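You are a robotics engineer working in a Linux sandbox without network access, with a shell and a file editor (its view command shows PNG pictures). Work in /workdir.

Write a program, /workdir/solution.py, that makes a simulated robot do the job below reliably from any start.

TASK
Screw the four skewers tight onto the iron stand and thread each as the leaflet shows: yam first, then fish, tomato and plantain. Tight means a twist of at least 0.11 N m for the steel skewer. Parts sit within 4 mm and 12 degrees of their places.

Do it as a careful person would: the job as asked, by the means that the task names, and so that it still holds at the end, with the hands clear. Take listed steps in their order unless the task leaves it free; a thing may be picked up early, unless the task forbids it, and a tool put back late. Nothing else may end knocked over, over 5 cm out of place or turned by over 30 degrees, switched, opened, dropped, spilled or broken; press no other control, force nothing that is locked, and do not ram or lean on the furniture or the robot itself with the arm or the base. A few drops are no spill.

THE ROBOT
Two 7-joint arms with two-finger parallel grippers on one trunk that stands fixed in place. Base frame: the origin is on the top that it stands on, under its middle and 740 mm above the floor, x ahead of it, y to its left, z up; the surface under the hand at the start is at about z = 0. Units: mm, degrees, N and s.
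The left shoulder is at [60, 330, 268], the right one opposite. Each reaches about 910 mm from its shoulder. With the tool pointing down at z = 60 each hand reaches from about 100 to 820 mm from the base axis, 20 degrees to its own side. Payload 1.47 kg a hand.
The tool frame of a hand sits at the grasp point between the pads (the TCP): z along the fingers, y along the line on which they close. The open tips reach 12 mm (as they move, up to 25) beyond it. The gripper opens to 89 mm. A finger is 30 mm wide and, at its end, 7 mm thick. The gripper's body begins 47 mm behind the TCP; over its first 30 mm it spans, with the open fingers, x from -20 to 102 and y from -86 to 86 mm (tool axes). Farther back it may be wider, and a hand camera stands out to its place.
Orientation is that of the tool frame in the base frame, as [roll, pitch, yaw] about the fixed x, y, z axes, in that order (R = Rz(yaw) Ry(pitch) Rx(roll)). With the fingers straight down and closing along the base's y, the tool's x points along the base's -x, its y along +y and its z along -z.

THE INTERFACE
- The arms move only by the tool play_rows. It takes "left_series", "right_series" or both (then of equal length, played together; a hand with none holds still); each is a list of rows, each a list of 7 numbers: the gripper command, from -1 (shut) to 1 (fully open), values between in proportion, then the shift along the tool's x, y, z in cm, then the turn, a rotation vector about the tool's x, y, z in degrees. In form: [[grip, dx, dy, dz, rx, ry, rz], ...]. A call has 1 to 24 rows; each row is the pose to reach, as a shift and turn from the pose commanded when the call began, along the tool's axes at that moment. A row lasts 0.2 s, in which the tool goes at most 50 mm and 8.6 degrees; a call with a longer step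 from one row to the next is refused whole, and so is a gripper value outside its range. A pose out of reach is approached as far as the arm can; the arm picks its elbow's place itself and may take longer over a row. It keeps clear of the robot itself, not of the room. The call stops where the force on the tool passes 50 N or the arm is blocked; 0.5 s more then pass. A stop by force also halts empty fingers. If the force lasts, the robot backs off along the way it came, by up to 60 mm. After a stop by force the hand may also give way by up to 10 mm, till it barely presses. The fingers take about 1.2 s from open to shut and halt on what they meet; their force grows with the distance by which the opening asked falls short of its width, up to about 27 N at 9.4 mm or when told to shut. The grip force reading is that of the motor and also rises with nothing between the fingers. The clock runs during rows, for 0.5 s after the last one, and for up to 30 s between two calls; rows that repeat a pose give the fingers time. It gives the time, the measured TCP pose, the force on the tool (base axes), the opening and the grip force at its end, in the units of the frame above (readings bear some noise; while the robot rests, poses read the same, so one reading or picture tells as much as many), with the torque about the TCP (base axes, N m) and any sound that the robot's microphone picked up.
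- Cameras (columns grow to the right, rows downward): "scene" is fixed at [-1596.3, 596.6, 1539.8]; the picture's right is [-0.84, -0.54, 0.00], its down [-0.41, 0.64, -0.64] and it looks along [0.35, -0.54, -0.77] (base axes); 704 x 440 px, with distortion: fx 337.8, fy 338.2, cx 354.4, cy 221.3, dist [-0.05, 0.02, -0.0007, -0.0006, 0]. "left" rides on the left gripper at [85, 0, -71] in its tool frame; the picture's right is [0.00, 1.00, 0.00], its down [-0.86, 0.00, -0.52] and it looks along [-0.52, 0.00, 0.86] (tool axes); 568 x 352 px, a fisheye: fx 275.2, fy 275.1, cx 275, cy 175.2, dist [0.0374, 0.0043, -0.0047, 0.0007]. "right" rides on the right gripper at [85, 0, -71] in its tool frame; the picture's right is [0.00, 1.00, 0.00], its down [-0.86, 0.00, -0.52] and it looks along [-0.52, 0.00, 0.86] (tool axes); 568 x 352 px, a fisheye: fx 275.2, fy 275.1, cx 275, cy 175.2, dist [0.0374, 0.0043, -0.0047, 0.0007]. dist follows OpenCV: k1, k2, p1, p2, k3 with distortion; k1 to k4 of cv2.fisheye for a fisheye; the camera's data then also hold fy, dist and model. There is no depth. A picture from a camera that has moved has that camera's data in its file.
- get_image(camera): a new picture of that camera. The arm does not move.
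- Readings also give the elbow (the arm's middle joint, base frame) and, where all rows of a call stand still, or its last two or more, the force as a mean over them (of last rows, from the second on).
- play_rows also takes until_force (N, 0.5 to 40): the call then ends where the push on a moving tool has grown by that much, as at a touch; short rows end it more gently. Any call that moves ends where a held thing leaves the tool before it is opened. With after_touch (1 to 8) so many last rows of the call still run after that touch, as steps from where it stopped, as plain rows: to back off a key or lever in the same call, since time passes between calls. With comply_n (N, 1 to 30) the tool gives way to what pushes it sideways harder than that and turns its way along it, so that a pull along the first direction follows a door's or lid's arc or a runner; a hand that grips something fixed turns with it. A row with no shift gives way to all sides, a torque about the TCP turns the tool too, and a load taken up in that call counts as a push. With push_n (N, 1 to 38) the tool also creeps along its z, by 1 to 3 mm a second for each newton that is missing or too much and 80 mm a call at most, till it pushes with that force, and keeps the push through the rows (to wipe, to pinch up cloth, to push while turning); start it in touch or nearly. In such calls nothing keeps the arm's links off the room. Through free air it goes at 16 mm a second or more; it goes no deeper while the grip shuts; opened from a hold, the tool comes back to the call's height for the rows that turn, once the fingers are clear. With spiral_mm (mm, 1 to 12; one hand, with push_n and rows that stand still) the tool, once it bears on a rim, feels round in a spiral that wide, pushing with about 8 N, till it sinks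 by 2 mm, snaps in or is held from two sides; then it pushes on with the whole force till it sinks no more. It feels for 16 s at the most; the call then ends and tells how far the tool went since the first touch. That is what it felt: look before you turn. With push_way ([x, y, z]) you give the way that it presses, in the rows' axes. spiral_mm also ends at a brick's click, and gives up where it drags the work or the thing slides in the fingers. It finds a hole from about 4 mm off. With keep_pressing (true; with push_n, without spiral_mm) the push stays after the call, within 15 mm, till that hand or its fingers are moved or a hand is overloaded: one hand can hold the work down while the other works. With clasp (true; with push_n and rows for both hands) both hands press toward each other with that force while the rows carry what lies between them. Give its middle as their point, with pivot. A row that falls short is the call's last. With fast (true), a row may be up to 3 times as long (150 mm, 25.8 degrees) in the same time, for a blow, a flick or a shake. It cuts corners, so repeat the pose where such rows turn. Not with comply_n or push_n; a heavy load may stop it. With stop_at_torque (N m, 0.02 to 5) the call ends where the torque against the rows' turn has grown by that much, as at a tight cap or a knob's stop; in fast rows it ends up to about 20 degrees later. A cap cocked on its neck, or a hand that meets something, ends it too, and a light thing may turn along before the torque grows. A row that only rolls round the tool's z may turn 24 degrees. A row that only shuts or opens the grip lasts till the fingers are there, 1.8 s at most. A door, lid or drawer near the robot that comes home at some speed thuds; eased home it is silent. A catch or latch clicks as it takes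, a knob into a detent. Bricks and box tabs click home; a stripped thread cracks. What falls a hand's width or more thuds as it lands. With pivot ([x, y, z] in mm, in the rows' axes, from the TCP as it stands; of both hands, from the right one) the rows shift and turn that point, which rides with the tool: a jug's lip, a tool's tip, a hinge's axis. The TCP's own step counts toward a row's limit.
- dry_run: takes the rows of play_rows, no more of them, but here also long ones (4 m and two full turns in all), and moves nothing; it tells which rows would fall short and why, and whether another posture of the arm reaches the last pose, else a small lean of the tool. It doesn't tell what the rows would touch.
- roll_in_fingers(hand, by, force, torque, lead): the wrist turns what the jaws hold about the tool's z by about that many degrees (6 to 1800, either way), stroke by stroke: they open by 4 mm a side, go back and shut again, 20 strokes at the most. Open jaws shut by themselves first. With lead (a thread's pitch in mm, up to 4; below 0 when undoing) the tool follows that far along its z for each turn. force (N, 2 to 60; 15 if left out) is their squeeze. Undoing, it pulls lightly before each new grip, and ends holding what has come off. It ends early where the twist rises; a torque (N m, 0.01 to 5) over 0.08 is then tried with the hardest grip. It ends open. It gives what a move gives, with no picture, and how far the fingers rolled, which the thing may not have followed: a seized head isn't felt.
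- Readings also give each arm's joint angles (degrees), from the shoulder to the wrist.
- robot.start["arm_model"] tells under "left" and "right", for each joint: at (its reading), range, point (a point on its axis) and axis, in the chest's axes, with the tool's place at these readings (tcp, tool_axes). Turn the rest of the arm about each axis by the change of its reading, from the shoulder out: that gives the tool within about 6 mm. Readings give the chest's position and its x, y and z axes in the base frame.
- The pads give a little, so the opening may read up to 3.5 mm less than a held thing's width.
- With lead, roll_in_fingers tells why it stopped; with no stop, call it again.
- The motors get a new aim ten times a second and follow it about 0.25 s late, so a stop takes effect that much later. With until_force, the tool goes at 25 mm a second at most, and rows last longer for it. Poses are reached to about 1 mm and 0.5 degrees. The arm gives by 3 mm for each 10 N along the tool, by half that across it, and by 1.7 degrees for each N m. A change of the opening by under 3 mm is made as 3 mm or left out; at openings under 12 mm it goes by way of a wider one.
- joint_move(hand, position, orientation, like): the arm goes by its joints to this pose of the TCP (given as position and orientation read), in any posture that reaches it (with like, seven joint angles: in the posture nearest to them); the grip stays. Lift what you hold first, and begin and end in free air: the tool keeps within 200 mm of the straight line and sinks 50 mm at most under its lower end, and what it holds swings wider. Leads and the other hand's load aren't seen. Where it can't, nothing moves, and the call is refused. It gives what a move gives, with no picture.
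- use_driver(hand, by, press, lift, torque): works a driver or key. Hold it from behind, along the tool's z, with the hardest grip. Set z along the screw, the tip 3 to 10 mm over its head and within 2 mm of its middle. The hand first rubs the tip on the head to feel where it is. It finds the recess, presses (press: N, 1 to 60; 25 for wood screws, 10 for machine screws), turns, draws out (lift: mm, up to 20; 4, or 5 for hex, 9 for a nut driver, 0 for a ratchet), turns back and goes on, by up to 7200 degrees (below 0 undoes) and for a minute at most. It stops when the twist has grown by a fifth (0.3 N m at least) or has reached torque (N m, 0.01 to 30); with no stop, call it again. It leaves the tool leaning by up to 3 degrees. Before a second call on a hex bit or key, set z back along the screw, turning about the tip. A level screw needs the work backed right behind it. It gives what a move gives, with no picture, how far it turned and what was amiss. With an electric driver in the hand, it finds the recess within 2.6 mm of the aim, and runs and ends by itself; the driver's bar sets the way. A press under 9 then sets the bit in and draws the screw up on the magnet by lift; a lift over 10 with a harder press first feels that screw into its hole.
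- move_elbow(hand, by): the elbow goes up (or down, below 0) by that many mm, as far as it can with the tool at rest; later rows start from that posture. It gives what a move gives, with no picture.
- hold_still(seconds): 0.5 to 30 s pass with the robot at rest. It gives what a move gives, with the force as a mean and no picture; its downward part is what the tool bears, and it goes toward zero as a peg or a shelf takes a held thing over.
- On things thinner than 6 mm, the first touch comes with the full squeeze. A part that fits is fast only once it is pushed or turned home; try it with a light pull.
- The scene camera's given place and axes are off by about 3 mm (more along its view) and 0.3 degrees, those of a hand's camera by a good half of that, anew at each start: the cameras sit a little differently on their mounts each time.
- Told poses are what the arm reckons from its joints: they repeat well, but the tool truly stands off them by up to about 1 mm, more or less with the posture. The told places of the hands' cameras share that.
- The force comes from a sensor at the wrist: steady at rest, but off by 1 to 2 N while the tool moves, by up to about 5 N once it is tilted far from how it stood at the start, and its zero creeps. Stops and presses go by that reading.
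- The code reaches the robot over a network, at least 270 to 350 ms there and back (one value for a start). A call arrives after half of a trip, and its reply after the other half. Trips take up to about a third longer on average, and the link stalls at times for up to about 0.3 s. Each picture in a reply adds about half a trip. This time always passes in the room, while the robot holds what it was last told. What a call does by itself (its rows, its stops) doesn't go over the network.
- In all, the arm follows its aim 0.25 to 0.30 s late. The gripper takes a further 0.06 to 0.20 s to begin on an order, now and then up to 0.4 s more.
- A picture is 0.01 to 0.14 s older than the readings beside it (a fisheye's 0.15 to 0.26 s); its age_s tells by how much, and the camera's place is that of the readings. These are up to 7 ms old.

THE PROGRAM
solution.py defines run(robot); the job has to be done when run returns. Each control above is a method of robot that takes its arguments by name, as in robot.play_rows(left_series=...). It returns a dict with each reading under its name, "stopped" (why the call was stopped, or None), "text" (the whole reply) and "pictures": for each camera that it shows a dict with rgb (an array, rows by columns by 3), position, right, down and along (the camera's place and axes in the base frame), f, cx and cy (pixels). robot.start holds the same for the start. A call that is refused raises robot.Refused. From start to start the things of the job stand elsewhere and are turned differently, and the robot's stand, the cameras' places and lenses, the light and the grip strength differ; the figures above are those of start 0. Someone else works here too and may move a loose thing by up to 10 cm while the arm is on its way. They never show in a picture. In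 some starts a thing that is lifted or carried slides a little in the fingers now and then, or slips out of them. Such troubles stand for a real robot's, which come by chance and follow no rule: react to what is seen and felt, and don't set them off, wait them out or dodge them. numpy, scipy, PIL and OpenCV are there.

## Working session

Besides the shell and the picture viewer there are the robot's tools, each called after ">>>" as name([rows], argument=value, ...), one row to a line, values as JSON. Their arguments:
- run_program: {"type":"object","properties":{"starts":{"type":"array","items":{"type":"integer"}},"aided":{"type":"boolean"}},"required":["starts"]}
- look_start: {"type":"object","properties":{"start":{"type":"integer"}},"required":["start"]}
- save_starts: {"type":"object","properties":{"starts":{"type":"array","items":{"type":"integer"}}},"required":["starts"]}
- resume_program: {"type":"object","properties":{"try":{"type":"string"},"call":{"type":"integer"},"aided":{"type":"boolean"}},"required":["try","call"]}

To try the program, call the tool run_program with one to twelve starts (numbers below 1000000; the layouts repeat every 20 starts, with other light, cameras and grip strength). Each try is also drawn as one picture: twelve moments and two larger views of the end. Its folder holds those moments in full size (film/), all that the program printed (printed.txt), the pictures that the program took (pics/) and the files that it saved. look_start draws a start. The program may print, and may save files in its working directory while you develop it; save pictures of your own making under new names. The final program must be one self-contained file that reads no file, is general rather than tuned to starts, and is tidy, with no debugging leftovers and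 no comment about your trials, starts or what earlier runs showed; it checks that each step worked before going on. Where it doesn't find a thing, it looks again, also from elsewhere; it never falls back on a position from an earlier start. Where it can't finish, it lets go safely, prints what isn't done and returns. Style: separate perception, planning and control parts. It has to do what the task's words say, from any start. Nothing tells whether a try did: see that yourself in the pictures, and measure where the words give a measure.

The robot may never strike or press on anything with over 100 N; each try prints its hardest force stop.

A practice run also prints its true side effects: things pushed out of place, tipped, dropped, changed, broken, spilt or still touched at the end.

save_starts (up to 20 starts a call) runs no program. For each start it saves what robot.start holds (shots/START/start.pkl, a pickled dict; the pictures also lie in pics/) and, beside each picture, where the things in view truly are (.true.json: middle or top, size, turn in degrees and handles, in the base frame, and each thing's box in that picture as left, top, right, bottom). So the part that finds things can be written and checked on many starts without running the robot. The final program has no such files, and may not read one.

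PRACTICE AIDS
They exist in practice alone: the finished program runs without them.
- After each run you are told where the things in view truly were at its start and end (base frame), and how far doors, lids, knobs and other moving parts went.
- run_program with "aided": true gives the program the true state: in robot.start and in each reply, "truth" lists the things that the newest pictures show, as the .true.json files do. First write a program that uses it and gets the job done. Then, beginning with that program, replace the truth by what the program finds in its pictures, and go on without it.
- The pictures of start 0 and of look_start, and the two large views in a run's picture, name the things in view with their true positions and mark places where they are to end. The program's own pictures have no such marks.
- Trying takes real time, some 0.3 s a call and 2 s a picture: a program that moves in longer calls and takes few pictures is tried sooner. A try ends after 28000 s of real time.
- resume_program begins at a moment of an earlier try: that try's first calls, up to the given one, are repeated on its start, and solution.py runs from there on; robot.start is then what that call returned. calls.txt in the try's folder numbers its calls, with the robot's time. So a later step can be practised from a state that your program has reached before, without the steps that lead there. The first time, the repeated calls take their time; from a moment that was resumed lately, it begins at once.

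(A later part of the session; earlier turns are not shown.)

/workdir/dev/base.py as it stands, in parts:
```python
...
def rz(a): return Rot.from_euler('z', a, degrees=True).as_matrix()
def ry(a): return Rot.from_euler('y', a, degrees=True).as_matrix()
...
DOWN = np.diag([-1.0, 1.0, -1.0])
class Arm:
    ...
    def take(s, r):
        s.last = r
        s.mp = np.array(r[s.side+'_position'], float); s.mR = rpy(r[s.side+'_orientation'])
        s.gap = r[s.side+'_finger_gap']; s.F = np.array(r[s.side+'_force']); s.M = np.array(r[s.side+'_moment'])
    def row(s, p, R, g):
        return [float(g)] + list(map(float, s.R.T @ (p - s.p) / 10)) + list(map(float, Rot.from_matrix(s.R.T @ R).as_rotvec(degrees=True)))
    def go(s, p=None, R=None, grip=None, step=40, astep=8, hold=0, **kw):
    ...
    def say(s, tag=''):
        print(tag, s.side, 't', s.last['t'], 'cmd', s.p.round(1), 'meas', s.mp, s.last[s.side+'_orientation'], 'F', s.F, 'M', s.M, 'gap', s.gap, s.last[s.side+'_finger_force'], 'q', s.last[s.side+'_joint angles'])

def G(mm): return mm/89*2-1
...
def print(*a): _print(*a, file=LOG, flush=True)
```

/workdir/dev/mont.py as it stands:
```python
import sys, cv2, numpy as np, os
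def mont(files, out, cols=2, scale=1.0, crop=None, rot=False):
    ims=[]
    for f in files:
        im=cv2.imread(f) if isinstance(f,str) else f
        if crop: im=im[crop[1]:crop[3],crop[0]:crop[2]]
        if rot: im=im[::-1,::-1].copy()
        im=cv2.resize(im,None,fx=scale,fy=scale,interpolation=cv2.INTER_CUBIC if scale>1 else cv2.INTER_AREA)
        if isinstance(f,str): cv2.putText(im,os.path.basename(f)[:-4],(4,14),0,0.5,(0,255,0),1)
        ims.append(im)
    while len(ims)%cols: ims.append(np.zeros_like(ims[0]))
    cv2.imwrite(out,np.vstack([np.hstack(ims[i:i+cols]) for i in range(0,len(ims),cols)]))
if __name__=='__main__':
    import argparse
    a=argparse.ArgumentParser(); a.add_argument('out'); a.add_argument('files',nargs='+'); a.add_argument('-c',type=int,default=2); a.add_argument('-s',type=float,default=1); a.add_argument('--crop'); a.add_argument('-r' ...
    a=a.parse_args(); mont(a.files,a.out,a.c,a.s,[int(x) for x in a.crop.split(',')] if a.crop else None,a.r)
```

```bash
cd /workdir; D=$(ls -d runs/* | tail -1); echo $D; cat $D/log.txt; python3 dev/mont.py pics/m1.png $(ls $D/pics/*_left.png | tail -4) -c 2 -s 1.6
```

```text
runs/010_start0
yaw 160.0
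high left t 135.6 cmd [ 285.2 -183.2  193.3] meas [ 285.5 -183.6  194.4] [179.6, -45.0, -49.4] F [0.  0.  0.4] M [0.09 0.03 0.  ] gap 40.0 0.0 q [84.1, 5.0, -22.1, 130.1, -81.3, 7.3, 91.5]
PIC high
mid left t 137.5 cmd [ 285.2 -183.2   98.3] meas [ 285.1 -183.9   99.1] [179.6, -45.0, -49.4] F [0.3 0.1 0.1] M [ 0.05  0.03 -0.02] gap 40.0 0.0 q [82.2, 19.2, -18.8, 122.3, -124.7, 7.0, 139.8]
PIC mid
low left t 141.0 cmd [ 285.2 -183.2   46.8] meas [ 285.3 -183.2   47.8] [179.7, -44.9, -49.4] F [0.2 0.3 0.3] M [ 0.04  0.06 -0.03] gap 40.0 0.1 q [77.4, 25.9, -11.9, 120.3, -137.1, 11.9, 153.7]
PIC low
shut left t 143.1 cmd [ 285.2 -183.2   46.8] meas [ 285.1 -183.    47.8] [179.8, -44.9, -49.4] F [0.8 1.  0.2] M [0.04 0.01 0.01] gap 22.0 26.7 q [77.5, 25.9, -12.0, 120.4, -136.9, 11.9, 153.6]
thr 0.06 phi 119.9 F [0.4 0.3 0.2] M [ 0.09 -0.04 -0.05] ['stopped in row 6 (left hand): the torque grew by the amount asked; the commanded pose is now the measured one'] [([247.0, -154.0], -84.0)]
PIC shut
shut left t 150.2 cmd [ 285.2 -183.2   46.8] meas [ 285.1 -183.2   47.1] [179.7, -44.9, -49.6] F [-0.9 -0.6  0.3] M [ 0.03  0.03 -0.04] gap 21.6 26.9 q [66.5, 25.2, -0.8, 121.6, -133.8, 15.1, 146.7]
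thr 0.09 phi 126.4 F [-0.1 -0.2  0.3] M [ 0.08  0.03 -0.15] ['stopped in row 3 (left hand): the torque grew by the amount asked; the commanded pose is now the measured one'] [([247.0, -154.0], -84.0)]
shut left t 155.9 cmd [ 285.2 -183.2   46.8] meas [ 285.3 -183.1   46.7] [-179.7, -45.0, -50.0] F [0.5 0.4 0.3] M [ 0.04  0.02 -0.03] gap 21.6 27.1 q [66.4, 25.2, -0.6, 121.8, -133.1, 15.5, 145.8]
thr 0.12 phi 128.7 F [0.3 0.9 0.4] M [ 0.05  0.01 -0.13] ['stopped in row 3 (left hand): the torque grew by the amount asked; the commanded pose is now the measured one'] [([247.0, -154.0], -84.0)]
shut left t 161.3 cmd [ 285.2 -183.2   46.8] meas [ 285.  -183.    46.4] [-179.7, -45.0, -49.9] F [1.3 1.3 0.4] M [ 0.09  0.02 -0.04] gap 21.6 27.0 q [66.2, 25.2, -0.3, 121.9, -132.9, 15.7, 145.5]
thr 0.15 phi 117.7 F [0.1 0.7 0.2] M [ 0.06  0.03 -0.09] ['stopped in row 7 (left hand): the torque grew by the amount asked; the commanded pose is now the measured one'] [([247.0, -154.0], -84.0)]
shut left t 169.4 cmd [ 285.2 -183.2   46.8] meas [ 285.2 -183.1   46.3] [179.9, -45.0, -49.7] F [0.1 0.2 0.6] M [ 0.07  0.02 -0.01] gap 22.0 26.7 q [59.2, 25.3, 6.8, 122.5, -131.9, 17.6, 142.4]
thr 0.18 phi 111.9 F [-0.6  0.7  0.1] M [ 0.09  0.01 -0.08] ['stopped in row 10 (left hand): the torque grew by the amount asked; the commanded pose is now the measured one'] [([247.0, -154.0], -84.0)]
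shut left t 178.2 cmd [ 285.2 -183.2   46.8] meas [ 285.4 -183.2   47.1] [-180.0, -45.0, -50.0] F [0.6 0.  0.6] M [ 0.04  0.03 -0.04] gap 22.0 27.2 q [48.2, 26.0, 18.0, 123.5, -130.0, 20.7, 136.7]
thr 0.22 phi 109.2 F [-0.2 -0.4  0. ] M [ 0.07  0.   -0.06] ['stopped in row 12 (left hand): the torque grew by the amount asked; the commanded pose is now the measured one'] [([247.0, -154.0], -84.0)]
shut left t 187.4 cmd [ 285.2 -183.2   46.8] meas [ 285.1 -183.    46.7] [179.7, -45.0, -49.6] F [-0.1 -0.5  0. ] M [ 0.07  0.03 -0.01] gap 22.0 26.8 q [43.4, 26.6, 23.1, 124.1, -129.5, 22.5, 134.9]
thr 0.26 phi 107.5 F [-0.5  0.   0. ] M [ 0.07  0.03 -0.06] ['stopped in row 12 (left hand): the torque grew by the amount asked; the commanded pose is now the measured one'] [([247.0, -154.0], -84.0)]
shut left t 196.3 cmd [ 285.2 -183.2   46.8] meas [ 284.9 -182.5   46.4] [179.9, -45.0, -49.8] F [-0.5 -0.4  0.2] M [ 0.03  0.04 -0.04] gap 22.0 27.2 q [38.9, 27.5, 27.7, 124.6, -128.9, 24.2, 132.5]
thr 0.32 phi 90.8 F [-0.2 -5.1  0.5] M [-0.01 -0.03  0.21] [] [([247.0, -154.0], -84.0)]
```

View /workdir/pics/m1.png

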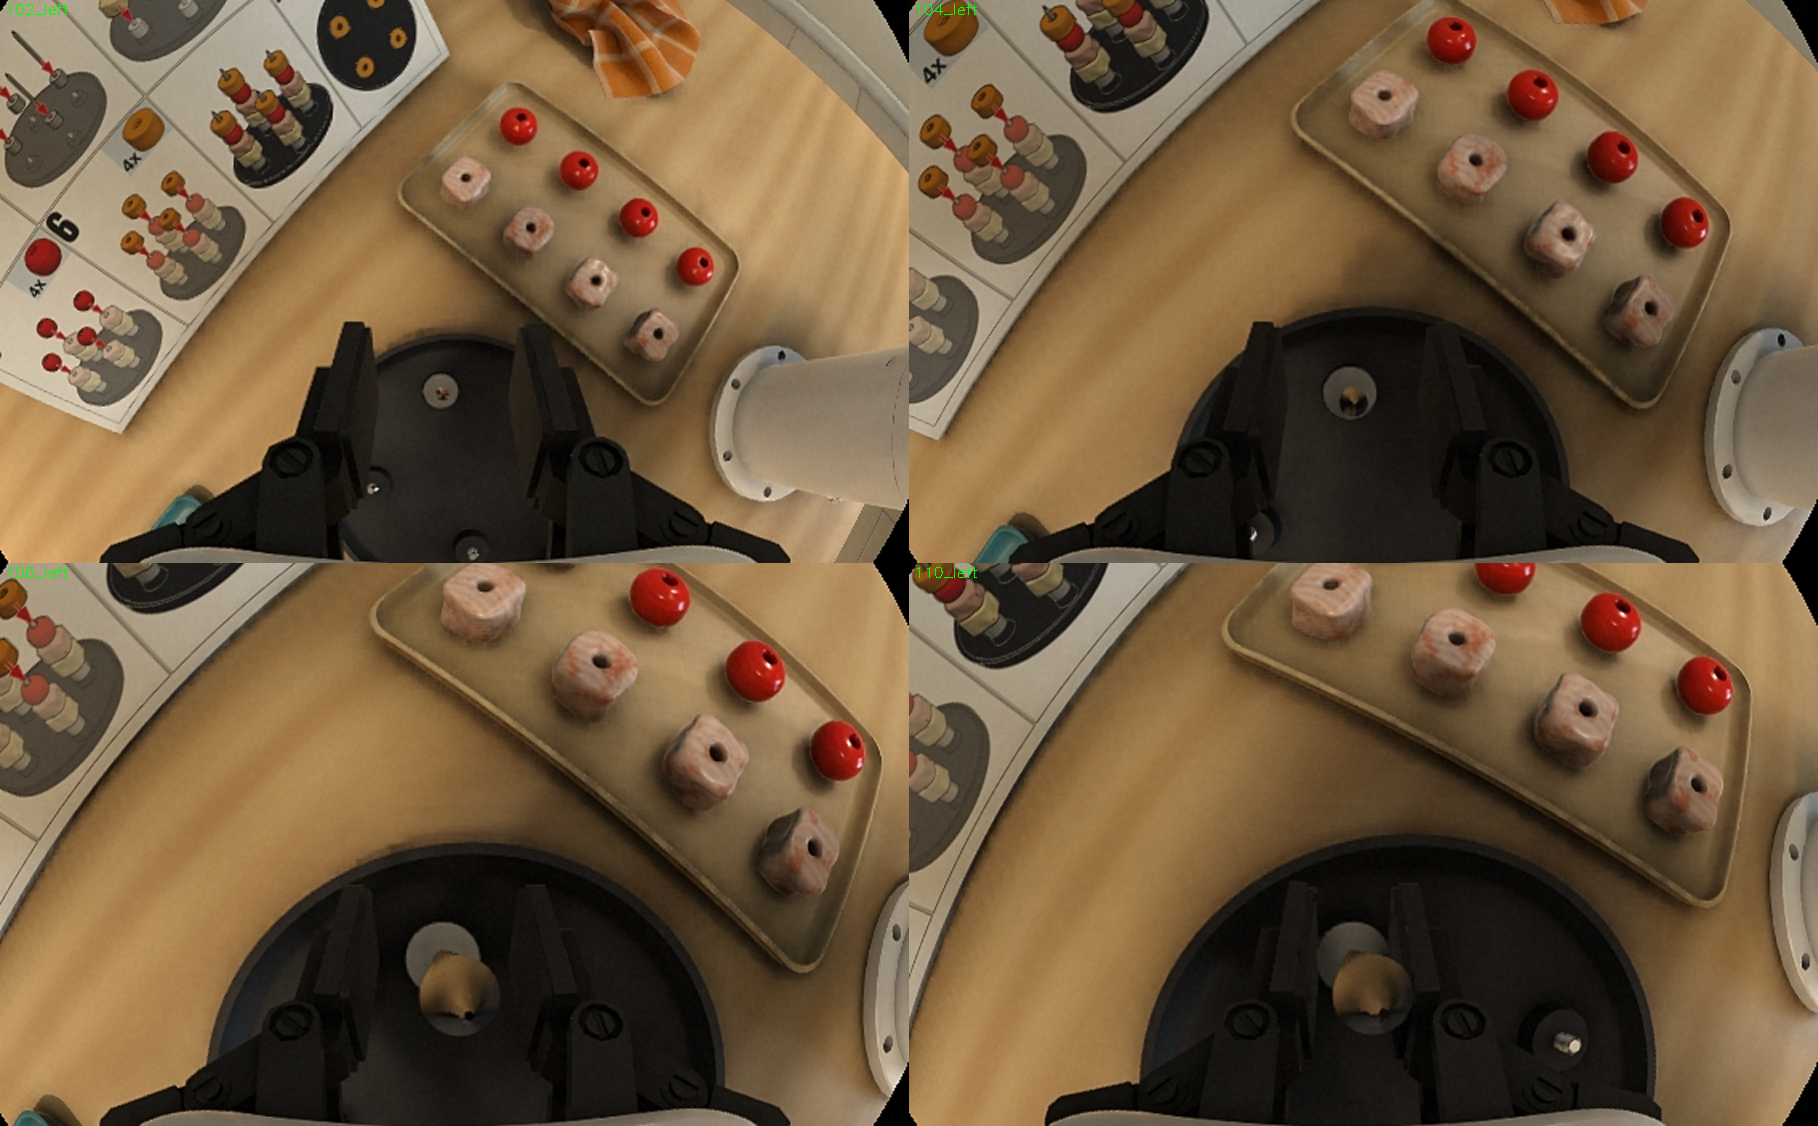

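```bash
cd /workdir; tail -3 runs/010_start0/calls.txt; cat > dev/explore8.py <<'EOF'
def run(robot):
    L, R = Arm(robot, 'left'), Arm(robot, 'right')
    def tr(r, n): return [(t['centre'], t['yaw'], t['tilt']) for t in r['truth'] if n in t['name']]
    def shot(a, tag):
        r = robot.get_image(camera=a.side); print('PIC', tag); return r
    def extra(r): return [l for l in r['text'].split('\n') if not l.startswith(('left', 'right', 'chest', 't:'))]
    L.grip = G(34)
    A = np.array([289.7, -188.6, 0])
    L.go([280, -100, 220], rz(90) @ DOWN, grip=G(50)); L.say()
    for name, arm, P, w, yaw in (('yam', L, [209, 29], 31, 90), ('fish', R, [256, -312], 29, -90), ('tomato', R, [256, -378], 30, -90), ('plantain', L, [273, 87], 33, 90)):
        Ro = rz(yaw) @ DOWN
        arm.go(P + [200], Ro, grip=G(50)); 
        arm.go(P + [80]); r = shot(arm, 'above'); print(tr(r, name))
        r = arm.go(P + [31], step=10, until_force=4); arm.say('down')
        for d in (1, 4, 7):
            r = arm.go(grip=G(w - d)); arm.say('grip %d' % d); print(extra(r))
        arm.go(P + [185]); arm.say('up')
        arm.go(A + [0, 0, 185]); shot(arm, 'over')
        arm.go(A + [0, 0, 170]); shot(arm, 'over')
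        z = {'yam': 98, 'fish': 98, 'tomato': 103, 'plantain': 128}[name]
        r = arm.go(A + [0, 0, z], step=5, until_force=5); arm.say('on'); print(extra(r)); shot(arm, 'on')
        r = arm.go(grip=G(w + 12), hold=2); print(extra(r)); r = shot(arm, 'off'); print(tr(r, name))
        arm.go(A + [0, 0, 200]); shot(arm, 'after')
        arm.go([300, 250 if arm is L else -500, 230])
EOF
cat dev/base.py dev/explore8.py > solution.py
```

```text
114 205.9 s play_rows
115 208.0 s play_rows
116 209.6 s play_rows
```

>>> resume_program(try="runs/010_start0", call=116, aided=true)

```text
start 0: the program ran to its end; ended at 325 s after 77 calls; force stops 0; side effects: none; picture: runs/011_start0/film.png
truly, at the start (base frame, mm): iron skewer stand middle [247.0, -154.0, 13.0], turned -84.0 degrees; yam chunk middle [209.0, 202.0, 15.0], turned -90.0 degrees; fish chunk middle [198.0, -312.0, 15.0], turned -90.0 degrees; cherry tomato middle [198.0, -378.0, 17.0], turned -90.0 degrees; plantain chunk middle [273.0, 202.0, 14.0], turned -90.0 degrees; yam chunk middle [209.0, 144.0, 15.0], turned -90.0 degrees; fish chunk middle [256.0, -312.0, 15.0], turned -90.0 degrees; cherry tomato middle [256.0, -378.0, 17.0], turned -90.0 degrees; plantain chunk middle [273.0, 144.0, 14.0], turned -90.0 degrees; yam chunk middle [209.0, 86.0, 15.0], turned -90.0 degrees; fish chunk middle [314.0, -312.0, 15.0], turned -90.0 degrees; cherry tomato middle [314.0, -378.0, 17.0], turned -90.0 degrees; plantain chunk middle [273.0, 86.0, 14.0], turned -90.0 degrees; yam chunk middle [209.0, 28.0, 15.0], turned -90.0 degrees; fish chunk middle [372.0, -312.0, 15.0], turned -90.0 degrees; cherry tomato middle [372.0, -378.0, 17.0], turned -90.0 degrees
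truly, at the end (base frame, mm): iron skewer stand middle [247.0, -154.0, 13.0], turned -84.0 degrees; yam chunk middle [209.0, 203.0, 15.0], turned -90.0 degrees; fish chunk middle [198.0, -312.0, 15.0], turned -90.0 degrees; cherry tomato middle [198.0, -378.0, 17.0], turned -90.0 degrees; plantain chunk middle [273.0, 203.0, 14.0], turned -90.0 degrees; yam chunk middle [209.0, 145.0, 15.0], turned -90.0 degrees; fish chunk middle [291.0, -189.0, 65.0], turned -91.0 degrees; cherry tomato middle [290.0, -189.0, 88.0], turned -90.0 degrees; plantain chunk middle [273.0, 145.0, 14.0], turned -90.0 degrees; yam chunk middle [209.0, 87.0, 15.0], turned -90.0 degrees; fish chunk middle [314.0, -312.0, 15.0], turned -90.0 degrees; cherry tomato middle [314.0, -378.0, 17.0], turned -90.0 degrees; plantain chunk middle [290.0, -189.0, 110.0], turned -90.0 degrees; yam chunk middle [291.0, -189.0, 43.0], turned -90.0 degrees; fish chunk middle [372.0, -312.0, 15.0], turned -90.0 degrees; cherry tomato middle [372.0, -378.0, 17.0], turned -90.0 degrees
```

```bash
cd /workdir; D=$(ls -d runs/* | tail -1); echo $D; cut -c1-330 $D/log.txt | sed 's/ q \[.*//'; python3 dev/mont.py pics/m1.png $(ls $D/pics/*.png | tail -24) -c 6 -s 1.0 --crop 120,30,440,352 -r
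```

```text
runs/011_start0
 left t 212.2 cmd [ 280. -100.  220.] meas [279.1 -99.7 219.9] [-179.9, -0.1, -90.2] F [0.4 0.1 0.2] M [0.02 0.05 0.  ] gap 50.0 0.0
PIC above
[([209.0, 203.0, 15.0], -90.0, 0), ([209.0, 145.0, 15.0], -90.0, 0), ([209.0, 87.0, 15.0], -90.0, 0), ([209.0, 29.0, 15.0], -90.0, 0)]
down left t 218.6 cmd [209.  29.  31.] meas [209.1  29.2  31.5] [-179.8, 0.0, -90.1] F [0.1 0.1 0.3] M [0.   0.01 0.  ] gap 50.0 0.0
grip 1 left t 220.0 cmd [209.  29.  31.] meas [209.1  29.3  31.5] [-179.8, 0.0, -90.1] F [-0.1  0.1  0.3] M [-0.01 -0.01  0.  ] gap 30.8 1.7
[]
grip 4 left t 221.4 cmd [209.  29.  31.] meas [209.1  29.2  31.6] [-179.8, 0.0, -90.1] F [-0.1  0.3  0.7] M [-0.03  0.    0.  ] gap 29.5 7.0
[]
grip 7 left t 222.6 cmd [209.  29.  31.] meas [209.3  28.4  31.4] [-179.8, 0.0, -90.1] F [-0.1  0.7  4.8] M [0.04 0.06 0.  ] gap 29.2 11.9
[]
up left t 224.3 cmd [209.  29. 185.] meas [208.7  28.8 184.5] [-179.9, -0.1, -90.0] F [ 0.4  0.1 -0.4] M [ 0.    0.06 -0.01] gap 29.2 11.4
PIC over
PIC over
on left t 232.5 cmd [ 289.7 -188.6   98. ] meas [ 290.1 -188.4   98.1] [-179.8, 0.0, -90.1] F [0.1 0.1 0. ] M [0.   0.01 0.  ] gap 29.2 11.9
[]
PIC on
[]
PIC off
[([209.0, 203.0, 15.0], -90.0, 0), ([209.0, 145.0, 15.0], -90.0, 0), ([209.0, 87.0, 15.0], -90.0, 0), ([290.0, -189.0, 43.0], -90.0, 0)]
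PIC after
PIC above
[([198.0, -312.0, 15.0], -90.0, 0), ([256.0, -312.0, 15.0], -90.0, 0), ([314.0, -312.0, 15.0], -90.0, 0), ([372.0, -312.0, 15.0], -90.0, 0)]
down right t 248.9 cmd [ 256. -312.   31.] meas [ 255.9 -312.6   31. ] [-179.9, 0.0, 90.1] F [ 0.2 -0.3  0.4] M [0.03 0.01 0.01] gap 50.0 0.0
grip 1 right t 250.3 cmd [ 256. -312.   31.] meas [ 255.9 -312.5   31.1] [180.0, 0.0, 90.1] F [ 0.2 -0.1  0.2] M [0.   0.01 0.  ] gap 28.8 2.4
[]
grip 4 right t 251.6 cmd [ 256. -312.   31.] meas [ 256.  -312.5   31.1] [180.0, -0.1, 90.1] F [ 0.  -0.2  0.4] M [ 0.02 -0.01  0.  ] gap 28.1 8.3
[]
grip 7 right t 252.8 cmd [ 256. -312.   31.] meas [ 255.8 -312.5   31.1] [-179.9, -0.1, 90.1] F [ 0.  -0.3  0.6] M [0.04 0.01 0.01] gap 27.5 14.8
[]
up right t 254.5 cmd [ 256. -312.  185.] meas [ 255.4 -312.9  184.6] [-179.9, 0.0, 90.1] F [-0.1  0.1 -0.2] M [-0.02 -0.04  0.01] gap 27.5 14.6
PIC over
PIC over
on right t 261.9 cmd [ 289.7 -188.6   98. ] meas [ 289.5 -189.8   97.8] [-179.9, 0.0, 90.1] F [ 0.2  0.  -0.1] M [0.02 0.01 0.  ] gap 27.5 14.9
[]
PIC on
[]
PIC off
[([198.0, -312.0, 15.0], -90.0, 0), ([291.0, -189.0, 65.0], -91.0, 0), ([314.0, -312.0, 15.0], -90.0, 0), ([372.0, -312.0, 15.0], -90.0, 0)]
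PIC after
PIC above
[([198.0, -378.0, 17.0], -90.0, 0), ([256.0, -378.0, 17.0], -90.0, 0), ([314.0, -378.0, 17.0], -90.0, 0), ([372.0, -378.0, 17.0], -90.0, 0)]
down right t 275.5 cmd [ 256. -378.   31.] meas [ 255.5 -378.6   30.9] [-179.9, 0.0, 90.1] F [ 0.4 -0.1  0.2] M [0.01 0.06 0.01] gap 50.0 0.0
grip 1 right t 277.1 cmd [ 256. -378.   31.] meas [ 255.5 -378.5   30.9] [-179.9, 0.0, 90.1] F [ 0.2 -0.1  0.2] M [0.02 0.03 0.01] gap 29.2 0.4
[]
grip 4 right t 278.4 cmd [ 256. -378.   31.] meas [ 255.5 -378.5   31. ] [-179.9, 0.0, 90.1] F [ 0.2 -0.2  0.3] M [0.03 0.05 0.01] gap 28.4 4.4
[]
grip 7 right t 279.8 cmd [ 256. -378.   31.] meas [ 255.5 -378.5   31. ] [-179.9, 0.0, 90.1] F [ 0.2 -0.2  0.7] M [0.01 0.04 0.01] gap 27.5 10.0
[]
up right t 281.5 cmd [ 256. -378.  185.] meas [ 255.2 -378.1  184.1] [-179.8, 0.0, 90.1] F [ 0.6 -0.3 -0.1] M [0.04 0.08 0.  ] gap 27.5 10.3
PIC over
PIC over
on right t 288.9 cmd [ 289.7 -188.6  103. ] meas [ 289.5 -189.3  102.8] [-179.9, 0.0, 90.1] F [0.3 0.  0.1] M [-0.01  0.04  0.  ] gap 27.5 10.4
[]
PIC on
[]
PIC off
[([198.0, -378.0, 17.0], -90.0, 0), ([290.0, -189.0, 88.0], -90.0, 0), ([314.0, -378.0, 17.0], -90.0, 0), ([372.0, -378.0, 17.0], -90.0, 0)]
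PIC after
PIC above
[([273.0, 203.0, 14.0], -90.0, 0), ([273.0, 145.0, 14.0], -90.0, 0), ([273.0, 87.0, 14.0], -90.0, 0), ([292.0, 18.0, 14.0], -78.0, 0)]
down left t 303.5 cmd [273.  87.  31.] meas [274.1  87.7  31.5] [-179.8, 0.0, -90.1] F [0.  0.  0.5] M [0.01 0.01 0.  ] gap 49.7 0.0
grip 1 left t 306.1 cmd [273.  87.  31.] meas [273.3  87.   31.6] [-179.8, 0.0, -90.1] F [0.  0.1 0.5] M [-0.02  0.   -0.01] gap 32.4 1.5
[]
grip 4 left t 307.4 cmd [273.  87.  31.] meas [273.4  87.1  31.7] [-179.8, 0.0, -90.1] F [-0.1  0.3  0.9] M [ 0.    0.02 -0.01] gap 31.7 5.3
[]
grip 7 left t 308.6 cmd [273.  87.  31.] meas [273.4  87.   31.8] [-179.8, 0.0, -90.1] F [-0.3  0.2  0.8] M [ 0.   -0.01 -0.01] gap 31.1 13.2
[]
up left t 310.3 cmd [273.  87. 185.] meas [272.6  87.8 185. ] [-179.8, 0.0, -90.1] F [-0.3  0.3  0.4] M [-0.02 -0.05  0.  ] gap 31.1 13.4
PIC over
PIC over
on left t 317.4 cmd [ 289.7 -188.6  128. ] meas [ 289.4 -188.6  128.1] [-179.8, -0.2, -90.0] F [-0.2  0.   0.3] M [ 0.02 -0.02 -0.01] gap 31.1 13.3
[]
PIC on
[]
PIC off
[([273.0, 145.0, 14.0], -90.0, 0), ([290.0, -189.0, 110.0], -90.0, 0), ([292.0, 18.0, 14.0], -78.0, 0)]
PIC after
```

View /workdir/pics/m1.png

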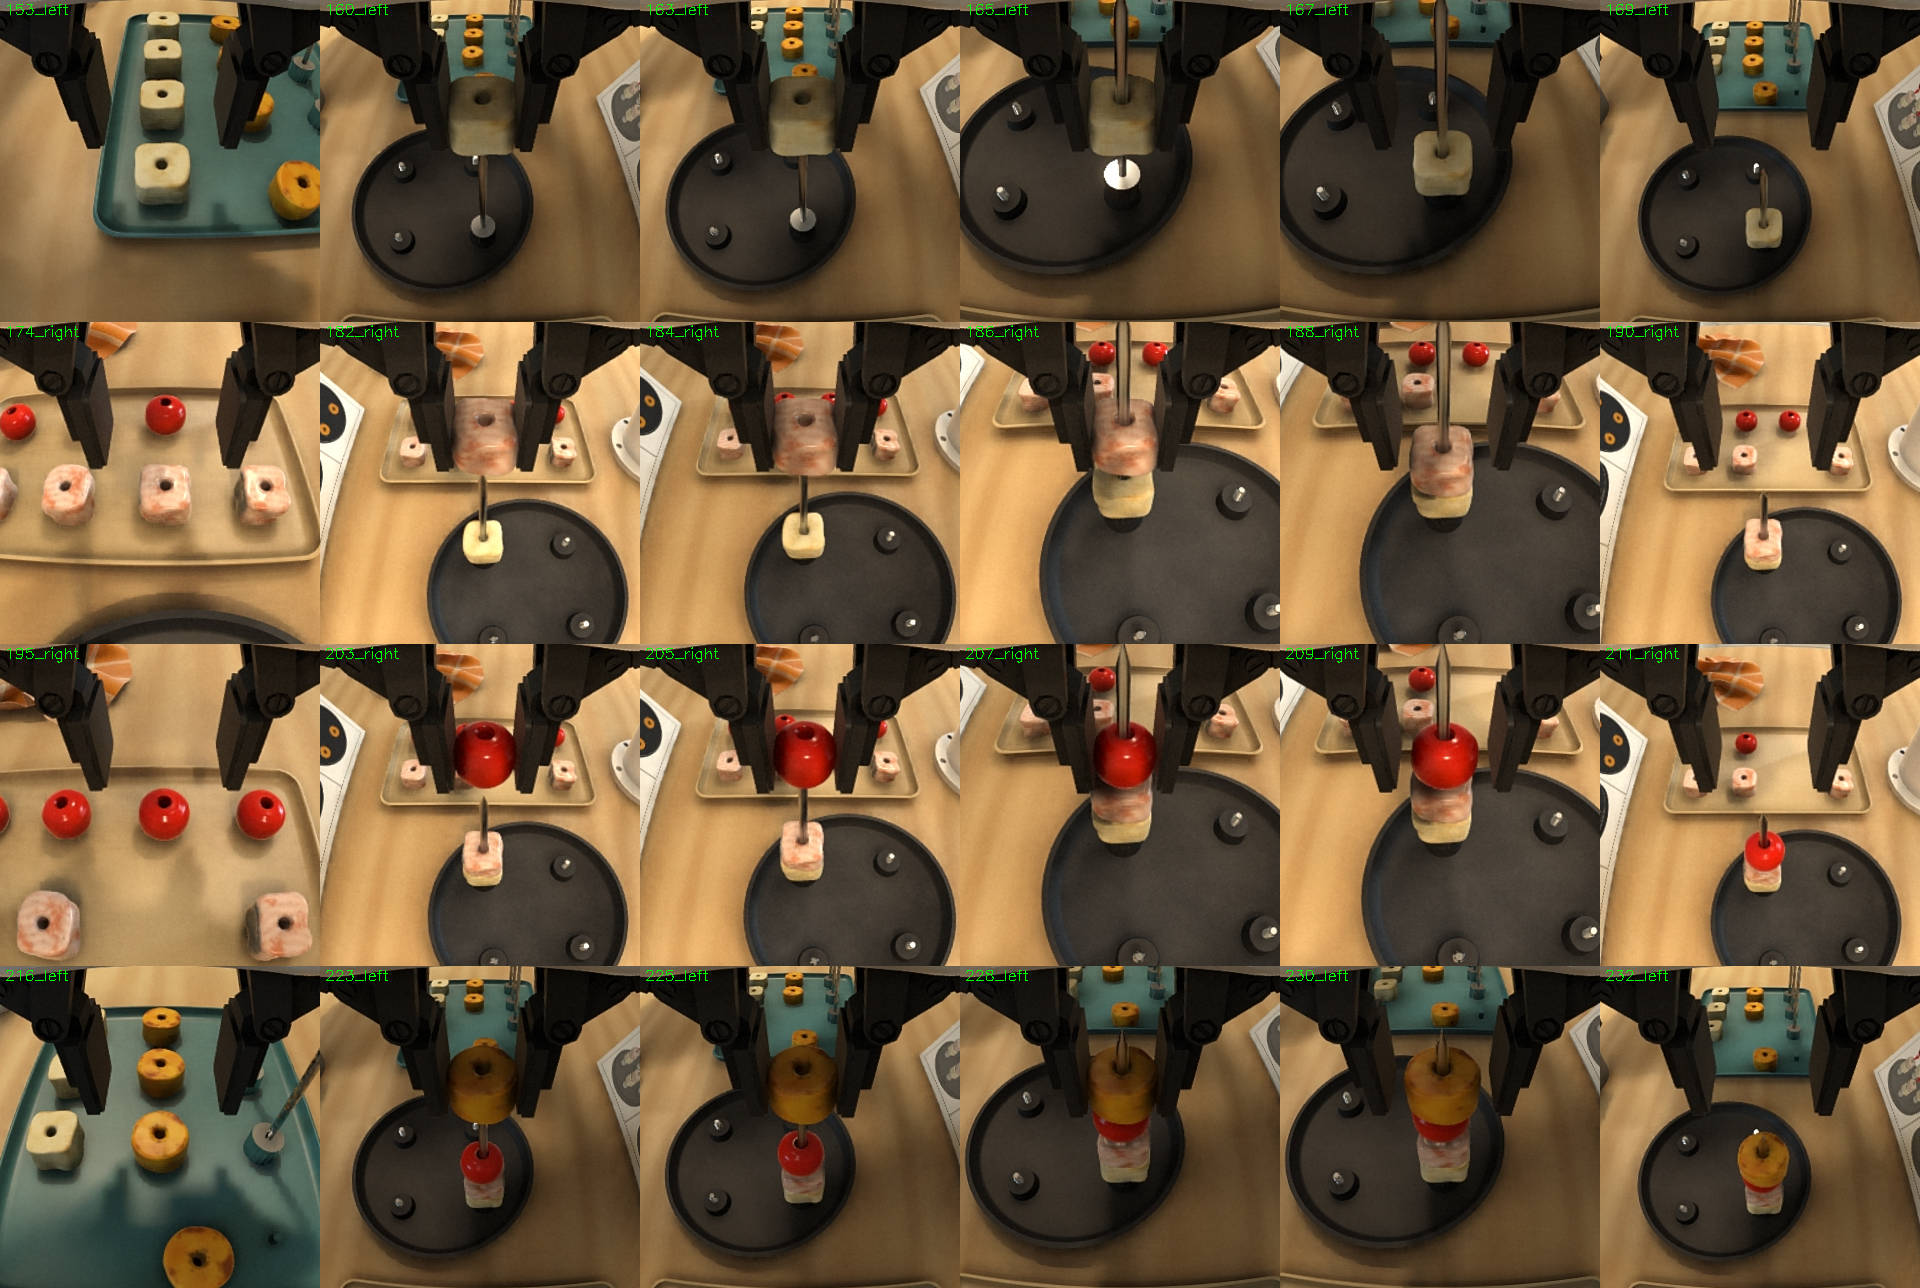

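```bash
cd /workdir; df -h . | tail -1; cat > dev/explore9.py <<'EOF'
def run(robot):
    L, R = Arm(robot, 'left'), Arm(robot, 'right')
    def st(r): return [(t['centre'][:2], t['yaw']) for t in r['truth'] if 'stand' in t['name']]
    def shot(a, tag):
        r = robot.get_image(camera=a.side); print('PIC', tag); return r
    def extra(r): return [l[:60] for l in r['text'].split('\n') if not l.startswith(('left', 'right', 'chest', 't:'))]
    def settle(p):
        p = np.array(p, float); out = []
        for i in range(4):
            e = p - L.mp; out.append(e.round(1).tolist())
            if np.abs(e).max() < 0.25: break
            L.go(L.p + e * 0.8)
        print('settle', out)
    def turn(by, g, dz=0, **kw):
        n = int(np.ceil(abs(by)/23))
        rows = [L.row(L.p + [0, 0, -dz*(i+1)/n], L.R, g)[:4] + [0, 0, by*(i+1)/n] for i in range(n)]
        r = robot.play_rows(left_series=rows, **kw); L.take(r)
        L.p, L.R = L.p + [0, 0, -dz], L.R @ rz(by)
        if g == -1: print('turn', by, L.mp, 'F', L.F, 'M', L.M, r['stopped'], st(r))
    R.go([330, -500, 280], DOWN)
    studs = {a: np.array([247 + 55*np.cos(np.radians(a)), -154 + 55*np.sin(np.radians(a)), 0]) for a in (-39, 51, 141, 231)}
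    for y, a, d in ((28, 231, [1, 0, 0]), (86, -39, [0, 1, 0])):
        A = studs[a]; d = np.array(d, float)
        L.go([337, y, 180], rz(90) @ DOWN, grip=G(24))
        L.go([337, y, 95]); settle([337, y, 95])
        L.go(grip=-1); L.say('shut')
        L.go([337, y, 170]); 
        L.go(A + [0, 0, 170]); 
        for off in (4, 3, 2.5, 2, 1.5, 1, 0):
            L.go(A + d*off + [0, 0, 121], rz(90) @ DOWN); settle(A + d*off + [0, 0, 121]); F0 = L.F
            r = L.go(L.p - [0, 0, 18], step=2, until_force=2.5); print('off', off, 'at', (L.mp - A).round(1), 'dF', (L.F - F0).round(1), st(r))
            if L.mp[2] < 112: break
            L.go(L.p + [0, 0, 5])
        shot(L, 'on')
        L.go(grip=G(16)); L.go(A + [0, 0, 110], rz(90) @ DOWN); shot(L, 'free'); turn(-150, G(16))
        for k in range(5):
            L.go(grip=-1); print('F', L.F); turn(260, -1); L.go(grip=G(16)); print('F', L.F); turn(-260, G(16), dz=0.72)
        L.go(L.p + [0, 0, 80], grip=G(36))
        turn(140, G(36))
        C = np.array([-15, 0, 25.])
        def pose(phi, z):
            Ro = rz(phi) @ ry(45) @ DOWN
            return A + [0, 0, z] - Ro @ C, Ro
        L.go(*pose(95, 165)); L.go(*pose(95, 60)); L.go(*pose(95, 18.5), step=5, until_force=4); settle(pose(95, 18.5)[0]); L.say('low'); off = L.p - pose(95, 18.5)[0]
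        F0, M0 = L.F, L.M
        def tq(tag):
            F, M = L.F - F0, L.M - M0
            phi = np.degrees(np.arctan2(-L.mR[0,1], L.mR[1,1]))
            print(tag, 'phi %.1f' % phi, 'Mz %.2f' % M[2], 'axis %.3f' % (M[2] + np.cross((L.mp - A) / 1000, F)[2]), 'F', F.round(1), extra(L.last), st(L.last))
        L.go(grip=-1); tq('shut')
        seq = [93, 91, 89, 87, 85, 82, 79, 76, 73, 70, 65, 60] + ([62, 64, 66, 68, 70, 73, 76, 80, 85] if a == 231 else [])
        for phi in seq:
            p, Ro = pose(phi, 18.5); L.go(p + off, Ro, astep=2); tq('')
        L.go(grip=G(36)); tq('open'); L.go(L.p + [0, 0, 170])
EOF
cat dev/base.py dev/explore9.py > solution.py
```

```text
/dev/vda        252G  1.5G   80G   2% /
```

>>> run_program(starts=[0], aided=true)

```text
start 0: the program ran to its end; ended at 291 s after 183 calls; force stops 0; side effects: none; picture: runs/012_start0/film.png
truly, at the start (base frame, mm): iron skewer stand middle [247.0, -154.0, 13.0], turned -84.0 degrees; yam chunk middle [209.0, 202.0, 15.0], turned -90.0 degrees; fish chunk middle [198.0, -312.0, 15.0], turned -90.0 degrees; cherry tomato middle [198.0, -378.0, 17.0], turned -90.0 degrees; plantain chunk middle [273.0, 202.0, 14.0], turned -90.0 degrees; yam chunk middle [209.0, 144.0, 15.0], turned -90.0 degrees; fish chunk middle [256.0, -312.0, 15.0], turned -90.0 degrees; cherry tomato middle [256.0, -378.0, 17.0], turned -90.0 degrees; plantain chunk middle [273.0, 144.0, 14.0], turned -90.0 degrees; yam chunk middle [209.0, 86.0, 15.0], turned -90.0 degrees; fish chunk middle [314.0, -312.0, 15.0], turned -90.0 degrees; cherry tomato middle [314.0, -378.0, 17.0], turned -90.0 degrees; plantain chunk middle [273.0, 86.0, 14.0], turned -90.0 degrees; yam chunk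 middle [209.0, 28.0, 15.0], turned -90.0 degrees; fish chunk middle [372.0, -312.0, 15.0], turned -90.0 degrees; cherry tomato middle [372.0, -378.0, 17.0], turned -90.0 degrees
truly, at the end (base frame, mm): iron skewer stand middle [247.0, -153.0, 13.0], turned -84.0 degrees; yam chunk middle [209.0, 203.0, 15.0], turned -90.0 degrees; fish chunk middle [198.0, -312.0, 15.0], turned -90.0 degrees; cherry tomato middle [198.0, -378.0, 17.0], turned -90.0 degrees; yam chunk middle [209.0, 144.0, 15.0], turned -90.0 degrees; fish chunk middle [256.0, -312.0, 15.0], turned -90.0 degrees; cherry tomato middle [256.0, -378.0, 17.0], turned -90.0 degrees; plantain chunk middle [273.0, 145.0, 14.0], turned -90.0 degrees; yam chunk middle [209.0, 87.0, 15.0], turned -90.0 degrees; fish chunk middle [314.0, -312.0, 15.0], turned -90.0 degrees; cherry tomato middle [314.0, -378.0, 17.0], turned -90.0 degrees; plantain chunk middle [273.0, 87.0, 14.0], turned -90.0 degrees; yam chunk middle [209.0, 29.0, 15.0], turned -90.0 degrees; fish chunk middle [372.0, -312.0, 15.0], turned -90.0 degrees; cherry tomato middle [372.0, -378.0, 17.0], turned -90.0 degrees; plantain chunk middle [292.0, 18.0, 14.0], turned -78.0 degrees
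```

```bash
cd /workdir; D=$(ls -d runs/* | tail -1); echo $D; cut -c1-230 $D/log.txt | grep -v STOPPED
```

```text
runs/012_start0
settle [[0.5, 0.0, 0.3], [0.4, 0.0, -0.1], [-0.4, -0.7, -0.2], [0.0, 1.0, 0.0]]
shut left t 14.4 cmd [337.4  28.2  95. ] meas [337.5  28.5  94.9] [179.8, 0.0, -90.1] F [ 0.1 -0.1  0.1] M [0.02 0.   0.  ] gap 4.9 25.3 q [36.9, 1.2, 10.4, 139.9, -0.1, 39.0, -42.7]
settle [[-0.3, -0.2, 0.1], [0.1, -0.7, 0.4], [0.6, 0.9, -0.1], [-0.5, -0.0, -0.1]]
off 4 at [  3.8   0.6 117.1] dF [-0.3  0.1  1. ] [([247.0, -154.0], -84.0)]
settle [[0.3, 0.3, 0.3], [0.3, 0.5, 0.1], [-0.4, -0.0, 0.4], [-0.5, 0.2, -0.5]]
off 3 at [2.10e+00 1.00e-01 1.16e+02] dF [-0.8  0.1  0.4] [([247.0, -154.0], -84.0)]
settle [[-0.2, -0.2, 0.4], [-0.2, -0.2, -0.2]]
off 2.5 at [ 2.900e+00 -1.000e-01  1.171e+02] dF [-0.1  0.   1.3] [([247.0, -154.0], -84.0)]
settle [[0.2, 0.2, -0.4], [0.4, 0.1, 0.0], [0.4, 0.1, 0.0], [-0.8, -0.6, 0.3]]
off 2 at [  1.7  -0.5 115.6] dF [-0.1  0.1  0.4] [([247.0, -154.0], -84.0)]
settle [[-0.1, 0.4, 0.4], [0.4, -0.4, -0.2], [-0.4, 0.2, 0.1], [-0.4, 0.3, 0.0]]
off 1.5 at [ 3.000e-01 -1.000e-01  1.101e+02] dF [-2.5 -1.5  0.7] [([247.0, -154.0], -84.0)]
PIC on
PIC free
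F [-0.5  0.4 -0.3]
turn 260 [ 211.4 -196.5  109. ] F [-2.6 -1.6  0. ] M [0.07 0.02 0.01] None [([247.0, -154.0], -84.0)]
F [ 0.1 -0.1 -0.1]
F [-1.8  1.7 -0.1]
turn 260 [ 211.2 -196.2  108.5] F [-2.5 -1.2 -0.1] M [0.   0.   0.02] None [([247.0, -154.0], -84.0)]
F [ 0.1  0.  -0.1]
F [-1.6  1.5  0.1]
turn 260 [ 211.5 -196.3  108.1] F [-3.3 -0.8 -0.4] M [-0.03  0.04  0.02] None [([247.0, -154.0], -84.0)]
F [ 0.3  0.  -0.2]
F [-1.9  1.6  0. ]
turn 260 [ 211.4 -196.5  107.2] F [-3.7 -0.4 -0.2] M [0.01 0.   0.  ] None [([247.0, -154.0], -84.0)]
F [0.  0.1 0. ]
F [-2.1  1.7  0.2]
turn 260 [ 213.9 -197.   107.2] F [ 0.5 -3.   0.3] M [-0.06 -0.05  0.  ] None [([247.0, -154.0], -84.0)]
F [ 0.3 -0.1  0. ]
settle [[-0.8, -0.1, -0.3], [-0.5, -0.7, 0.5], [0.4, -0.3, -1.0], [-0.0, 0.5, 0.5]]
low left t 123.9 cmd [ 211.  -190.2   46.5] meas [ 211.8 -190.3   46.5] [179.9, -45.2, -84.8] F [ 0.   0.1 -0.2] M [0.02 0.01 0.01] gap 36.0 0.0 q [76.3, 23.1, -1.8, 124.6, 147.7, 14.6, -155.2]
shut phi 95.1 Mz 0.00 axis 0.010 F [-1.6 -0.3  0.4] [] [([247.0, -154.0], -84.0)]
 phi 92.9 Mz 0.04 axis 0.055 F [-2.2 -0.7  0.3] [] [([247.0, -154.0], -84.0)]
 phi 91.3 Mz 0.07 axis 0.084 F [-2.1 -0.8  0.2] [] [([247.0, -154.0], -84.0)]
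 phi 89.4 Mz 0.06 axis 0.059 F [ 0.3 -2.4  0.1] [] [([247.0, -154.0], -84.0)]
 phi 87.1 Mz 0.10 axis 0.113 F [-1.9 -2.1  0.3] [] [([247.0, -154.0], -84.0)]
 phi 85.3 Mz 0.12 axis 0.123 F [-0.4 -2.8  0.3] [] [([247.0, -154.0], -84.0)]
 phi 82.2 Mz 0.14 axis 0.156 F [-2.6 -1.6  0.2] [] [([247.0, -154.0], -84.0)]
 phi 79.1 Mz 0.17 axis 0.182 F [-2.2 -1.6  0.4] [] [([247.0, -154.0], -84.0)]
 phi 76.3 Mz 0.19 axis 0.205 F [-2.8 -1.6  0.6] [] [([247.0, -154.0], -84.0)]
 phi 73.3 Mz 0.12 axis 0.134 F [-2.5 -1.   0.9] [] [([247.0, -154.0], -84.0)]
 phi 70.2 Mz 0.07 axis 0.079 F [-1.3 -0.1  1.1] [] [([247.0, -154.0], -84.0)]
 phi 65.2 Mz 0.06 axis 0.075 F [-1.3  2.2  1.7] [] [([247.0, -154.0], -84.0)]
 phi 60.3 Mz 0.12 axis 0.139 F [-2.   1.8  0.1] [] [([247.0, -154.0], -84.0)]
 phi 61.6 Mz -0.18 axis -0.164 F [-1.3  2.5  0.1] [] [([247.0, -154.0], -84.0)]
 phi 63.5 Mz -0.15 axis -0.135 F [-1.3  2.2  0. ] [] [([247.0, -154.0], -84.0)]
 phi 65.8 Mz -0.12 axis -0.101 F [-1.8  2.3  0.2] [] [([247.0, -154.0], -84.0)]
 phi 67.4 Mz -0.14 axis -0.123 F [-1.4  2.7  0.1] [] [([247.0, -154.0], -84.0)]
 phi 69.5 Mz -0.13 axis -0.110 F [-1.7  3.7 -0.1] [] [([247.0, -154.0], -84.0)]
 phi 72.7 Mz -0.11 axis -0.088 F [-2.   3.6  0.1] [] [([247.0, -154.0], -84.0)]
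 phi 75.6 Mz -0.13 axis -0.115 F [-1.3  3.2  0.2] [] [([247.0, -154.0], -84.0)]
 phi 80.1 Mz -0.09 axis -0.072 F [-1.8  3.6  0.1] [] [([247.0, -154.0], -84.0)]
 phi 85.1 Mz -0.01 axis 0.007 F [-2.   2.9  0.3] [] [([247.0, -154.0], -84.0)]
open phi 85.1 Mz 0.00 axis -0.001 F [0.1 0.  0.1] [] [([247.0, -154.0], -84.0)]
settle [[-1.3, -0.9, 0.2], [-0.3, -0.1, -0.9], [0.6, 0.4, 0.3], [-0.4, -0.2, 0.2]]
shut left t 166.6 cmd [335.9  85.4  94.8] meas [337.3  86.2  94.7] [179.9, 0.0, -90.0] F [0.5 0.2 0. ] M [-0.03  0.11  0.  ] gap 4.9 24.9 q [35.7, -5.9, 5.7, 148.1, 1.1, 37.8, -49.5]
settle [[-1.2, -0.6, -0.5], [0.2, -0.0, -0.5], [0.1, -0.0, -0.5], [0.0, -0.2, 1.1]]
off 4 at [  0.3   3.3 116.8] dF [-0.1 -0.3  0.8] [([247.0, -154.0], -84.0)]
settle [[-0.2, -0.7, -0.3], [-0.4, 0.2, 0.1], [0.5, 0.4, 0.3], [-0.6, -0.0, 0.5]]
off 3 at [ -0.3   2.9 116.6] dF [-0.4 -0.1  0.9] [([247.0, -154.0], -84.0)]
settle [[-0.2, 0.1, 0.0]]
off 2.5 at [ -0.    2.4 116.6] dF [ 0.  -0.2  1.3] [([247.0, -154.0], -84.0)]
settle [[0.1, -1.1, -0.7], [0.3, 0.4, 0.7], [-0.5, -0.2, -0.3], [0.6, 0.6, 0.1]]
off 2 at [  0.9   1.7 115.5] dF [ 0.  -0.3  0.2] [([247.0, -154.0], -84.0)]
settle [[0.1, 0.1, -0.1]]
off 1.5 at [  0.4   1.2 109.6] dF [ 1.4 -4.2 -1.8] [([247.0, -153.0], -84.0)]
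PIC on
PIC free
F [ 2.  -1.8  0.1]
turn 260 [ 290.8 -188.1  110.1] F [ 4.9 -1.2  0.1] M [-0.14 -0.09  0.02] None [([247.0, -153.0], -84.0)]
F [ 0.1 -0.1 -0.1]
F [ 2.1 -1.4  0.2]
turn 260 [ 290.3 -187.9  109.6] F [ 4.1 -0.5  0. ] M [-0.15 -0.09  0.  ] None [([247.0, -153.0], -84.0)]
F [0.1 0.  0.3]
F [ 1.6 -2.3  0.3]
turn 260 [ 290.5 -188.   109.1] F [ 4.  -0.1  0.3] M [-0.03  0.03  0.02] None [([247.0, -153.0], -84.0)]
F [0.2 0.  0.2]
F [ 2.  -1.4  0.3]
turn 260 [ 290.6 -187.9  108.4] F [ 4.3 -1.6  0.3] M [-0.14 -0.07  0.01] None [([247.0, -153.0], -84.0)]
F [0.2 0.4 0.1]
F [ 2.1 -1.7  0.3]
turn 260 [ 288.2 -187.2  108.4] F [0.2 2.9 1.1] M [-0.03  0.   -0.03] None [([247.0, -153.0], -84.0)]
F [0.3 0.  0.2]
settle [[0.4, -0.9, -0.9], [0.5, -0.9, -1.0], [-0.3, 0.0, -0.0], [-0.3, 0.0, -0.2]]
low left t 271.6 cmd [ 289.5 -182.9   45.1] meas [ 289.4 -181.6   46.9] [-179.9, -44.7, -85.2] F [0.1 0.1 0.6] M [ 0.1   0.03 -0.02] gap 36.0 0.1 q [49.8, 26.6, 16.7, 120.3, 131.8, 11.6, -152.2]
shut phi 95.0 Mz -0.01 axis -0.016 F [ 0.9 -0.2  0.1] [] [([247.0, -153.0], -84.0)]
 phi 93.2 Mz 0.08 axis 0.064 F [2.2 1.  0.1] [] [([247.0, -153.0], -84.0)]
 phi 91.2 Mz 0.10 axis 0.083 F [2.4 1.2 0. ] [] [([247.0, -153.0], -84.0)]
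 phi 89.2 Mz 0.11 axis 0.092 F [2.6 1.7 0.1] [] [([247.0, -153.0], -84.0)]
 phi 87.3 Mz 0.13 axis 0.110 F [ 2.9  1.2 -0.4] [] [([247.0, -153.0], -84.0)]
 phi 85.4 Mz 0.14 axis 0.117 F [ 3.3  1.3 -0.1] [] [([247.0, -153.0], -84.0)]
 phi 82.6 Mz 0.17 axis 0.151 F [2.9 0.9 0. ] [] [([247.0, -153.0], -84.0)]
 phi 79.4 Mz 0.24 axis 0.226 F [ 2.3  1.4 -0.2] [] [([247.0, -153.0], -84.0)]
 phi 76.5 Mz 0.17 axis 0.165 F [0.9 0.5 0. ] [] [([247.0, -153.0], -84.0)]
 phi 73.4 Mz 0.17 axis 0.172 F [-0.5 -0.4 -0.2] [] [([247.0, -153.0], -84.0)]
 phi 70.5 Mz 0.18 axis 0.184 F [-0.5  0.2  0.1] [] [([247.0, -153.0], -84.0)]
 phi 65.1 Mz 0.12 axis 0.123 F [-0.2  0.7  0.3] [] [([247.0, -153.0], -84.0)]
 phi 60.4 Mz 0.14 axis 0.136 F [1.4 1.5 0. ] [] [([247.0, -153.0], -84.0)]
open phi 59.9 Mz 0.05 axis 0.051 F [ 0.   0.3 -0.4] [] [([247.0, -153.0], -84.0)]
```

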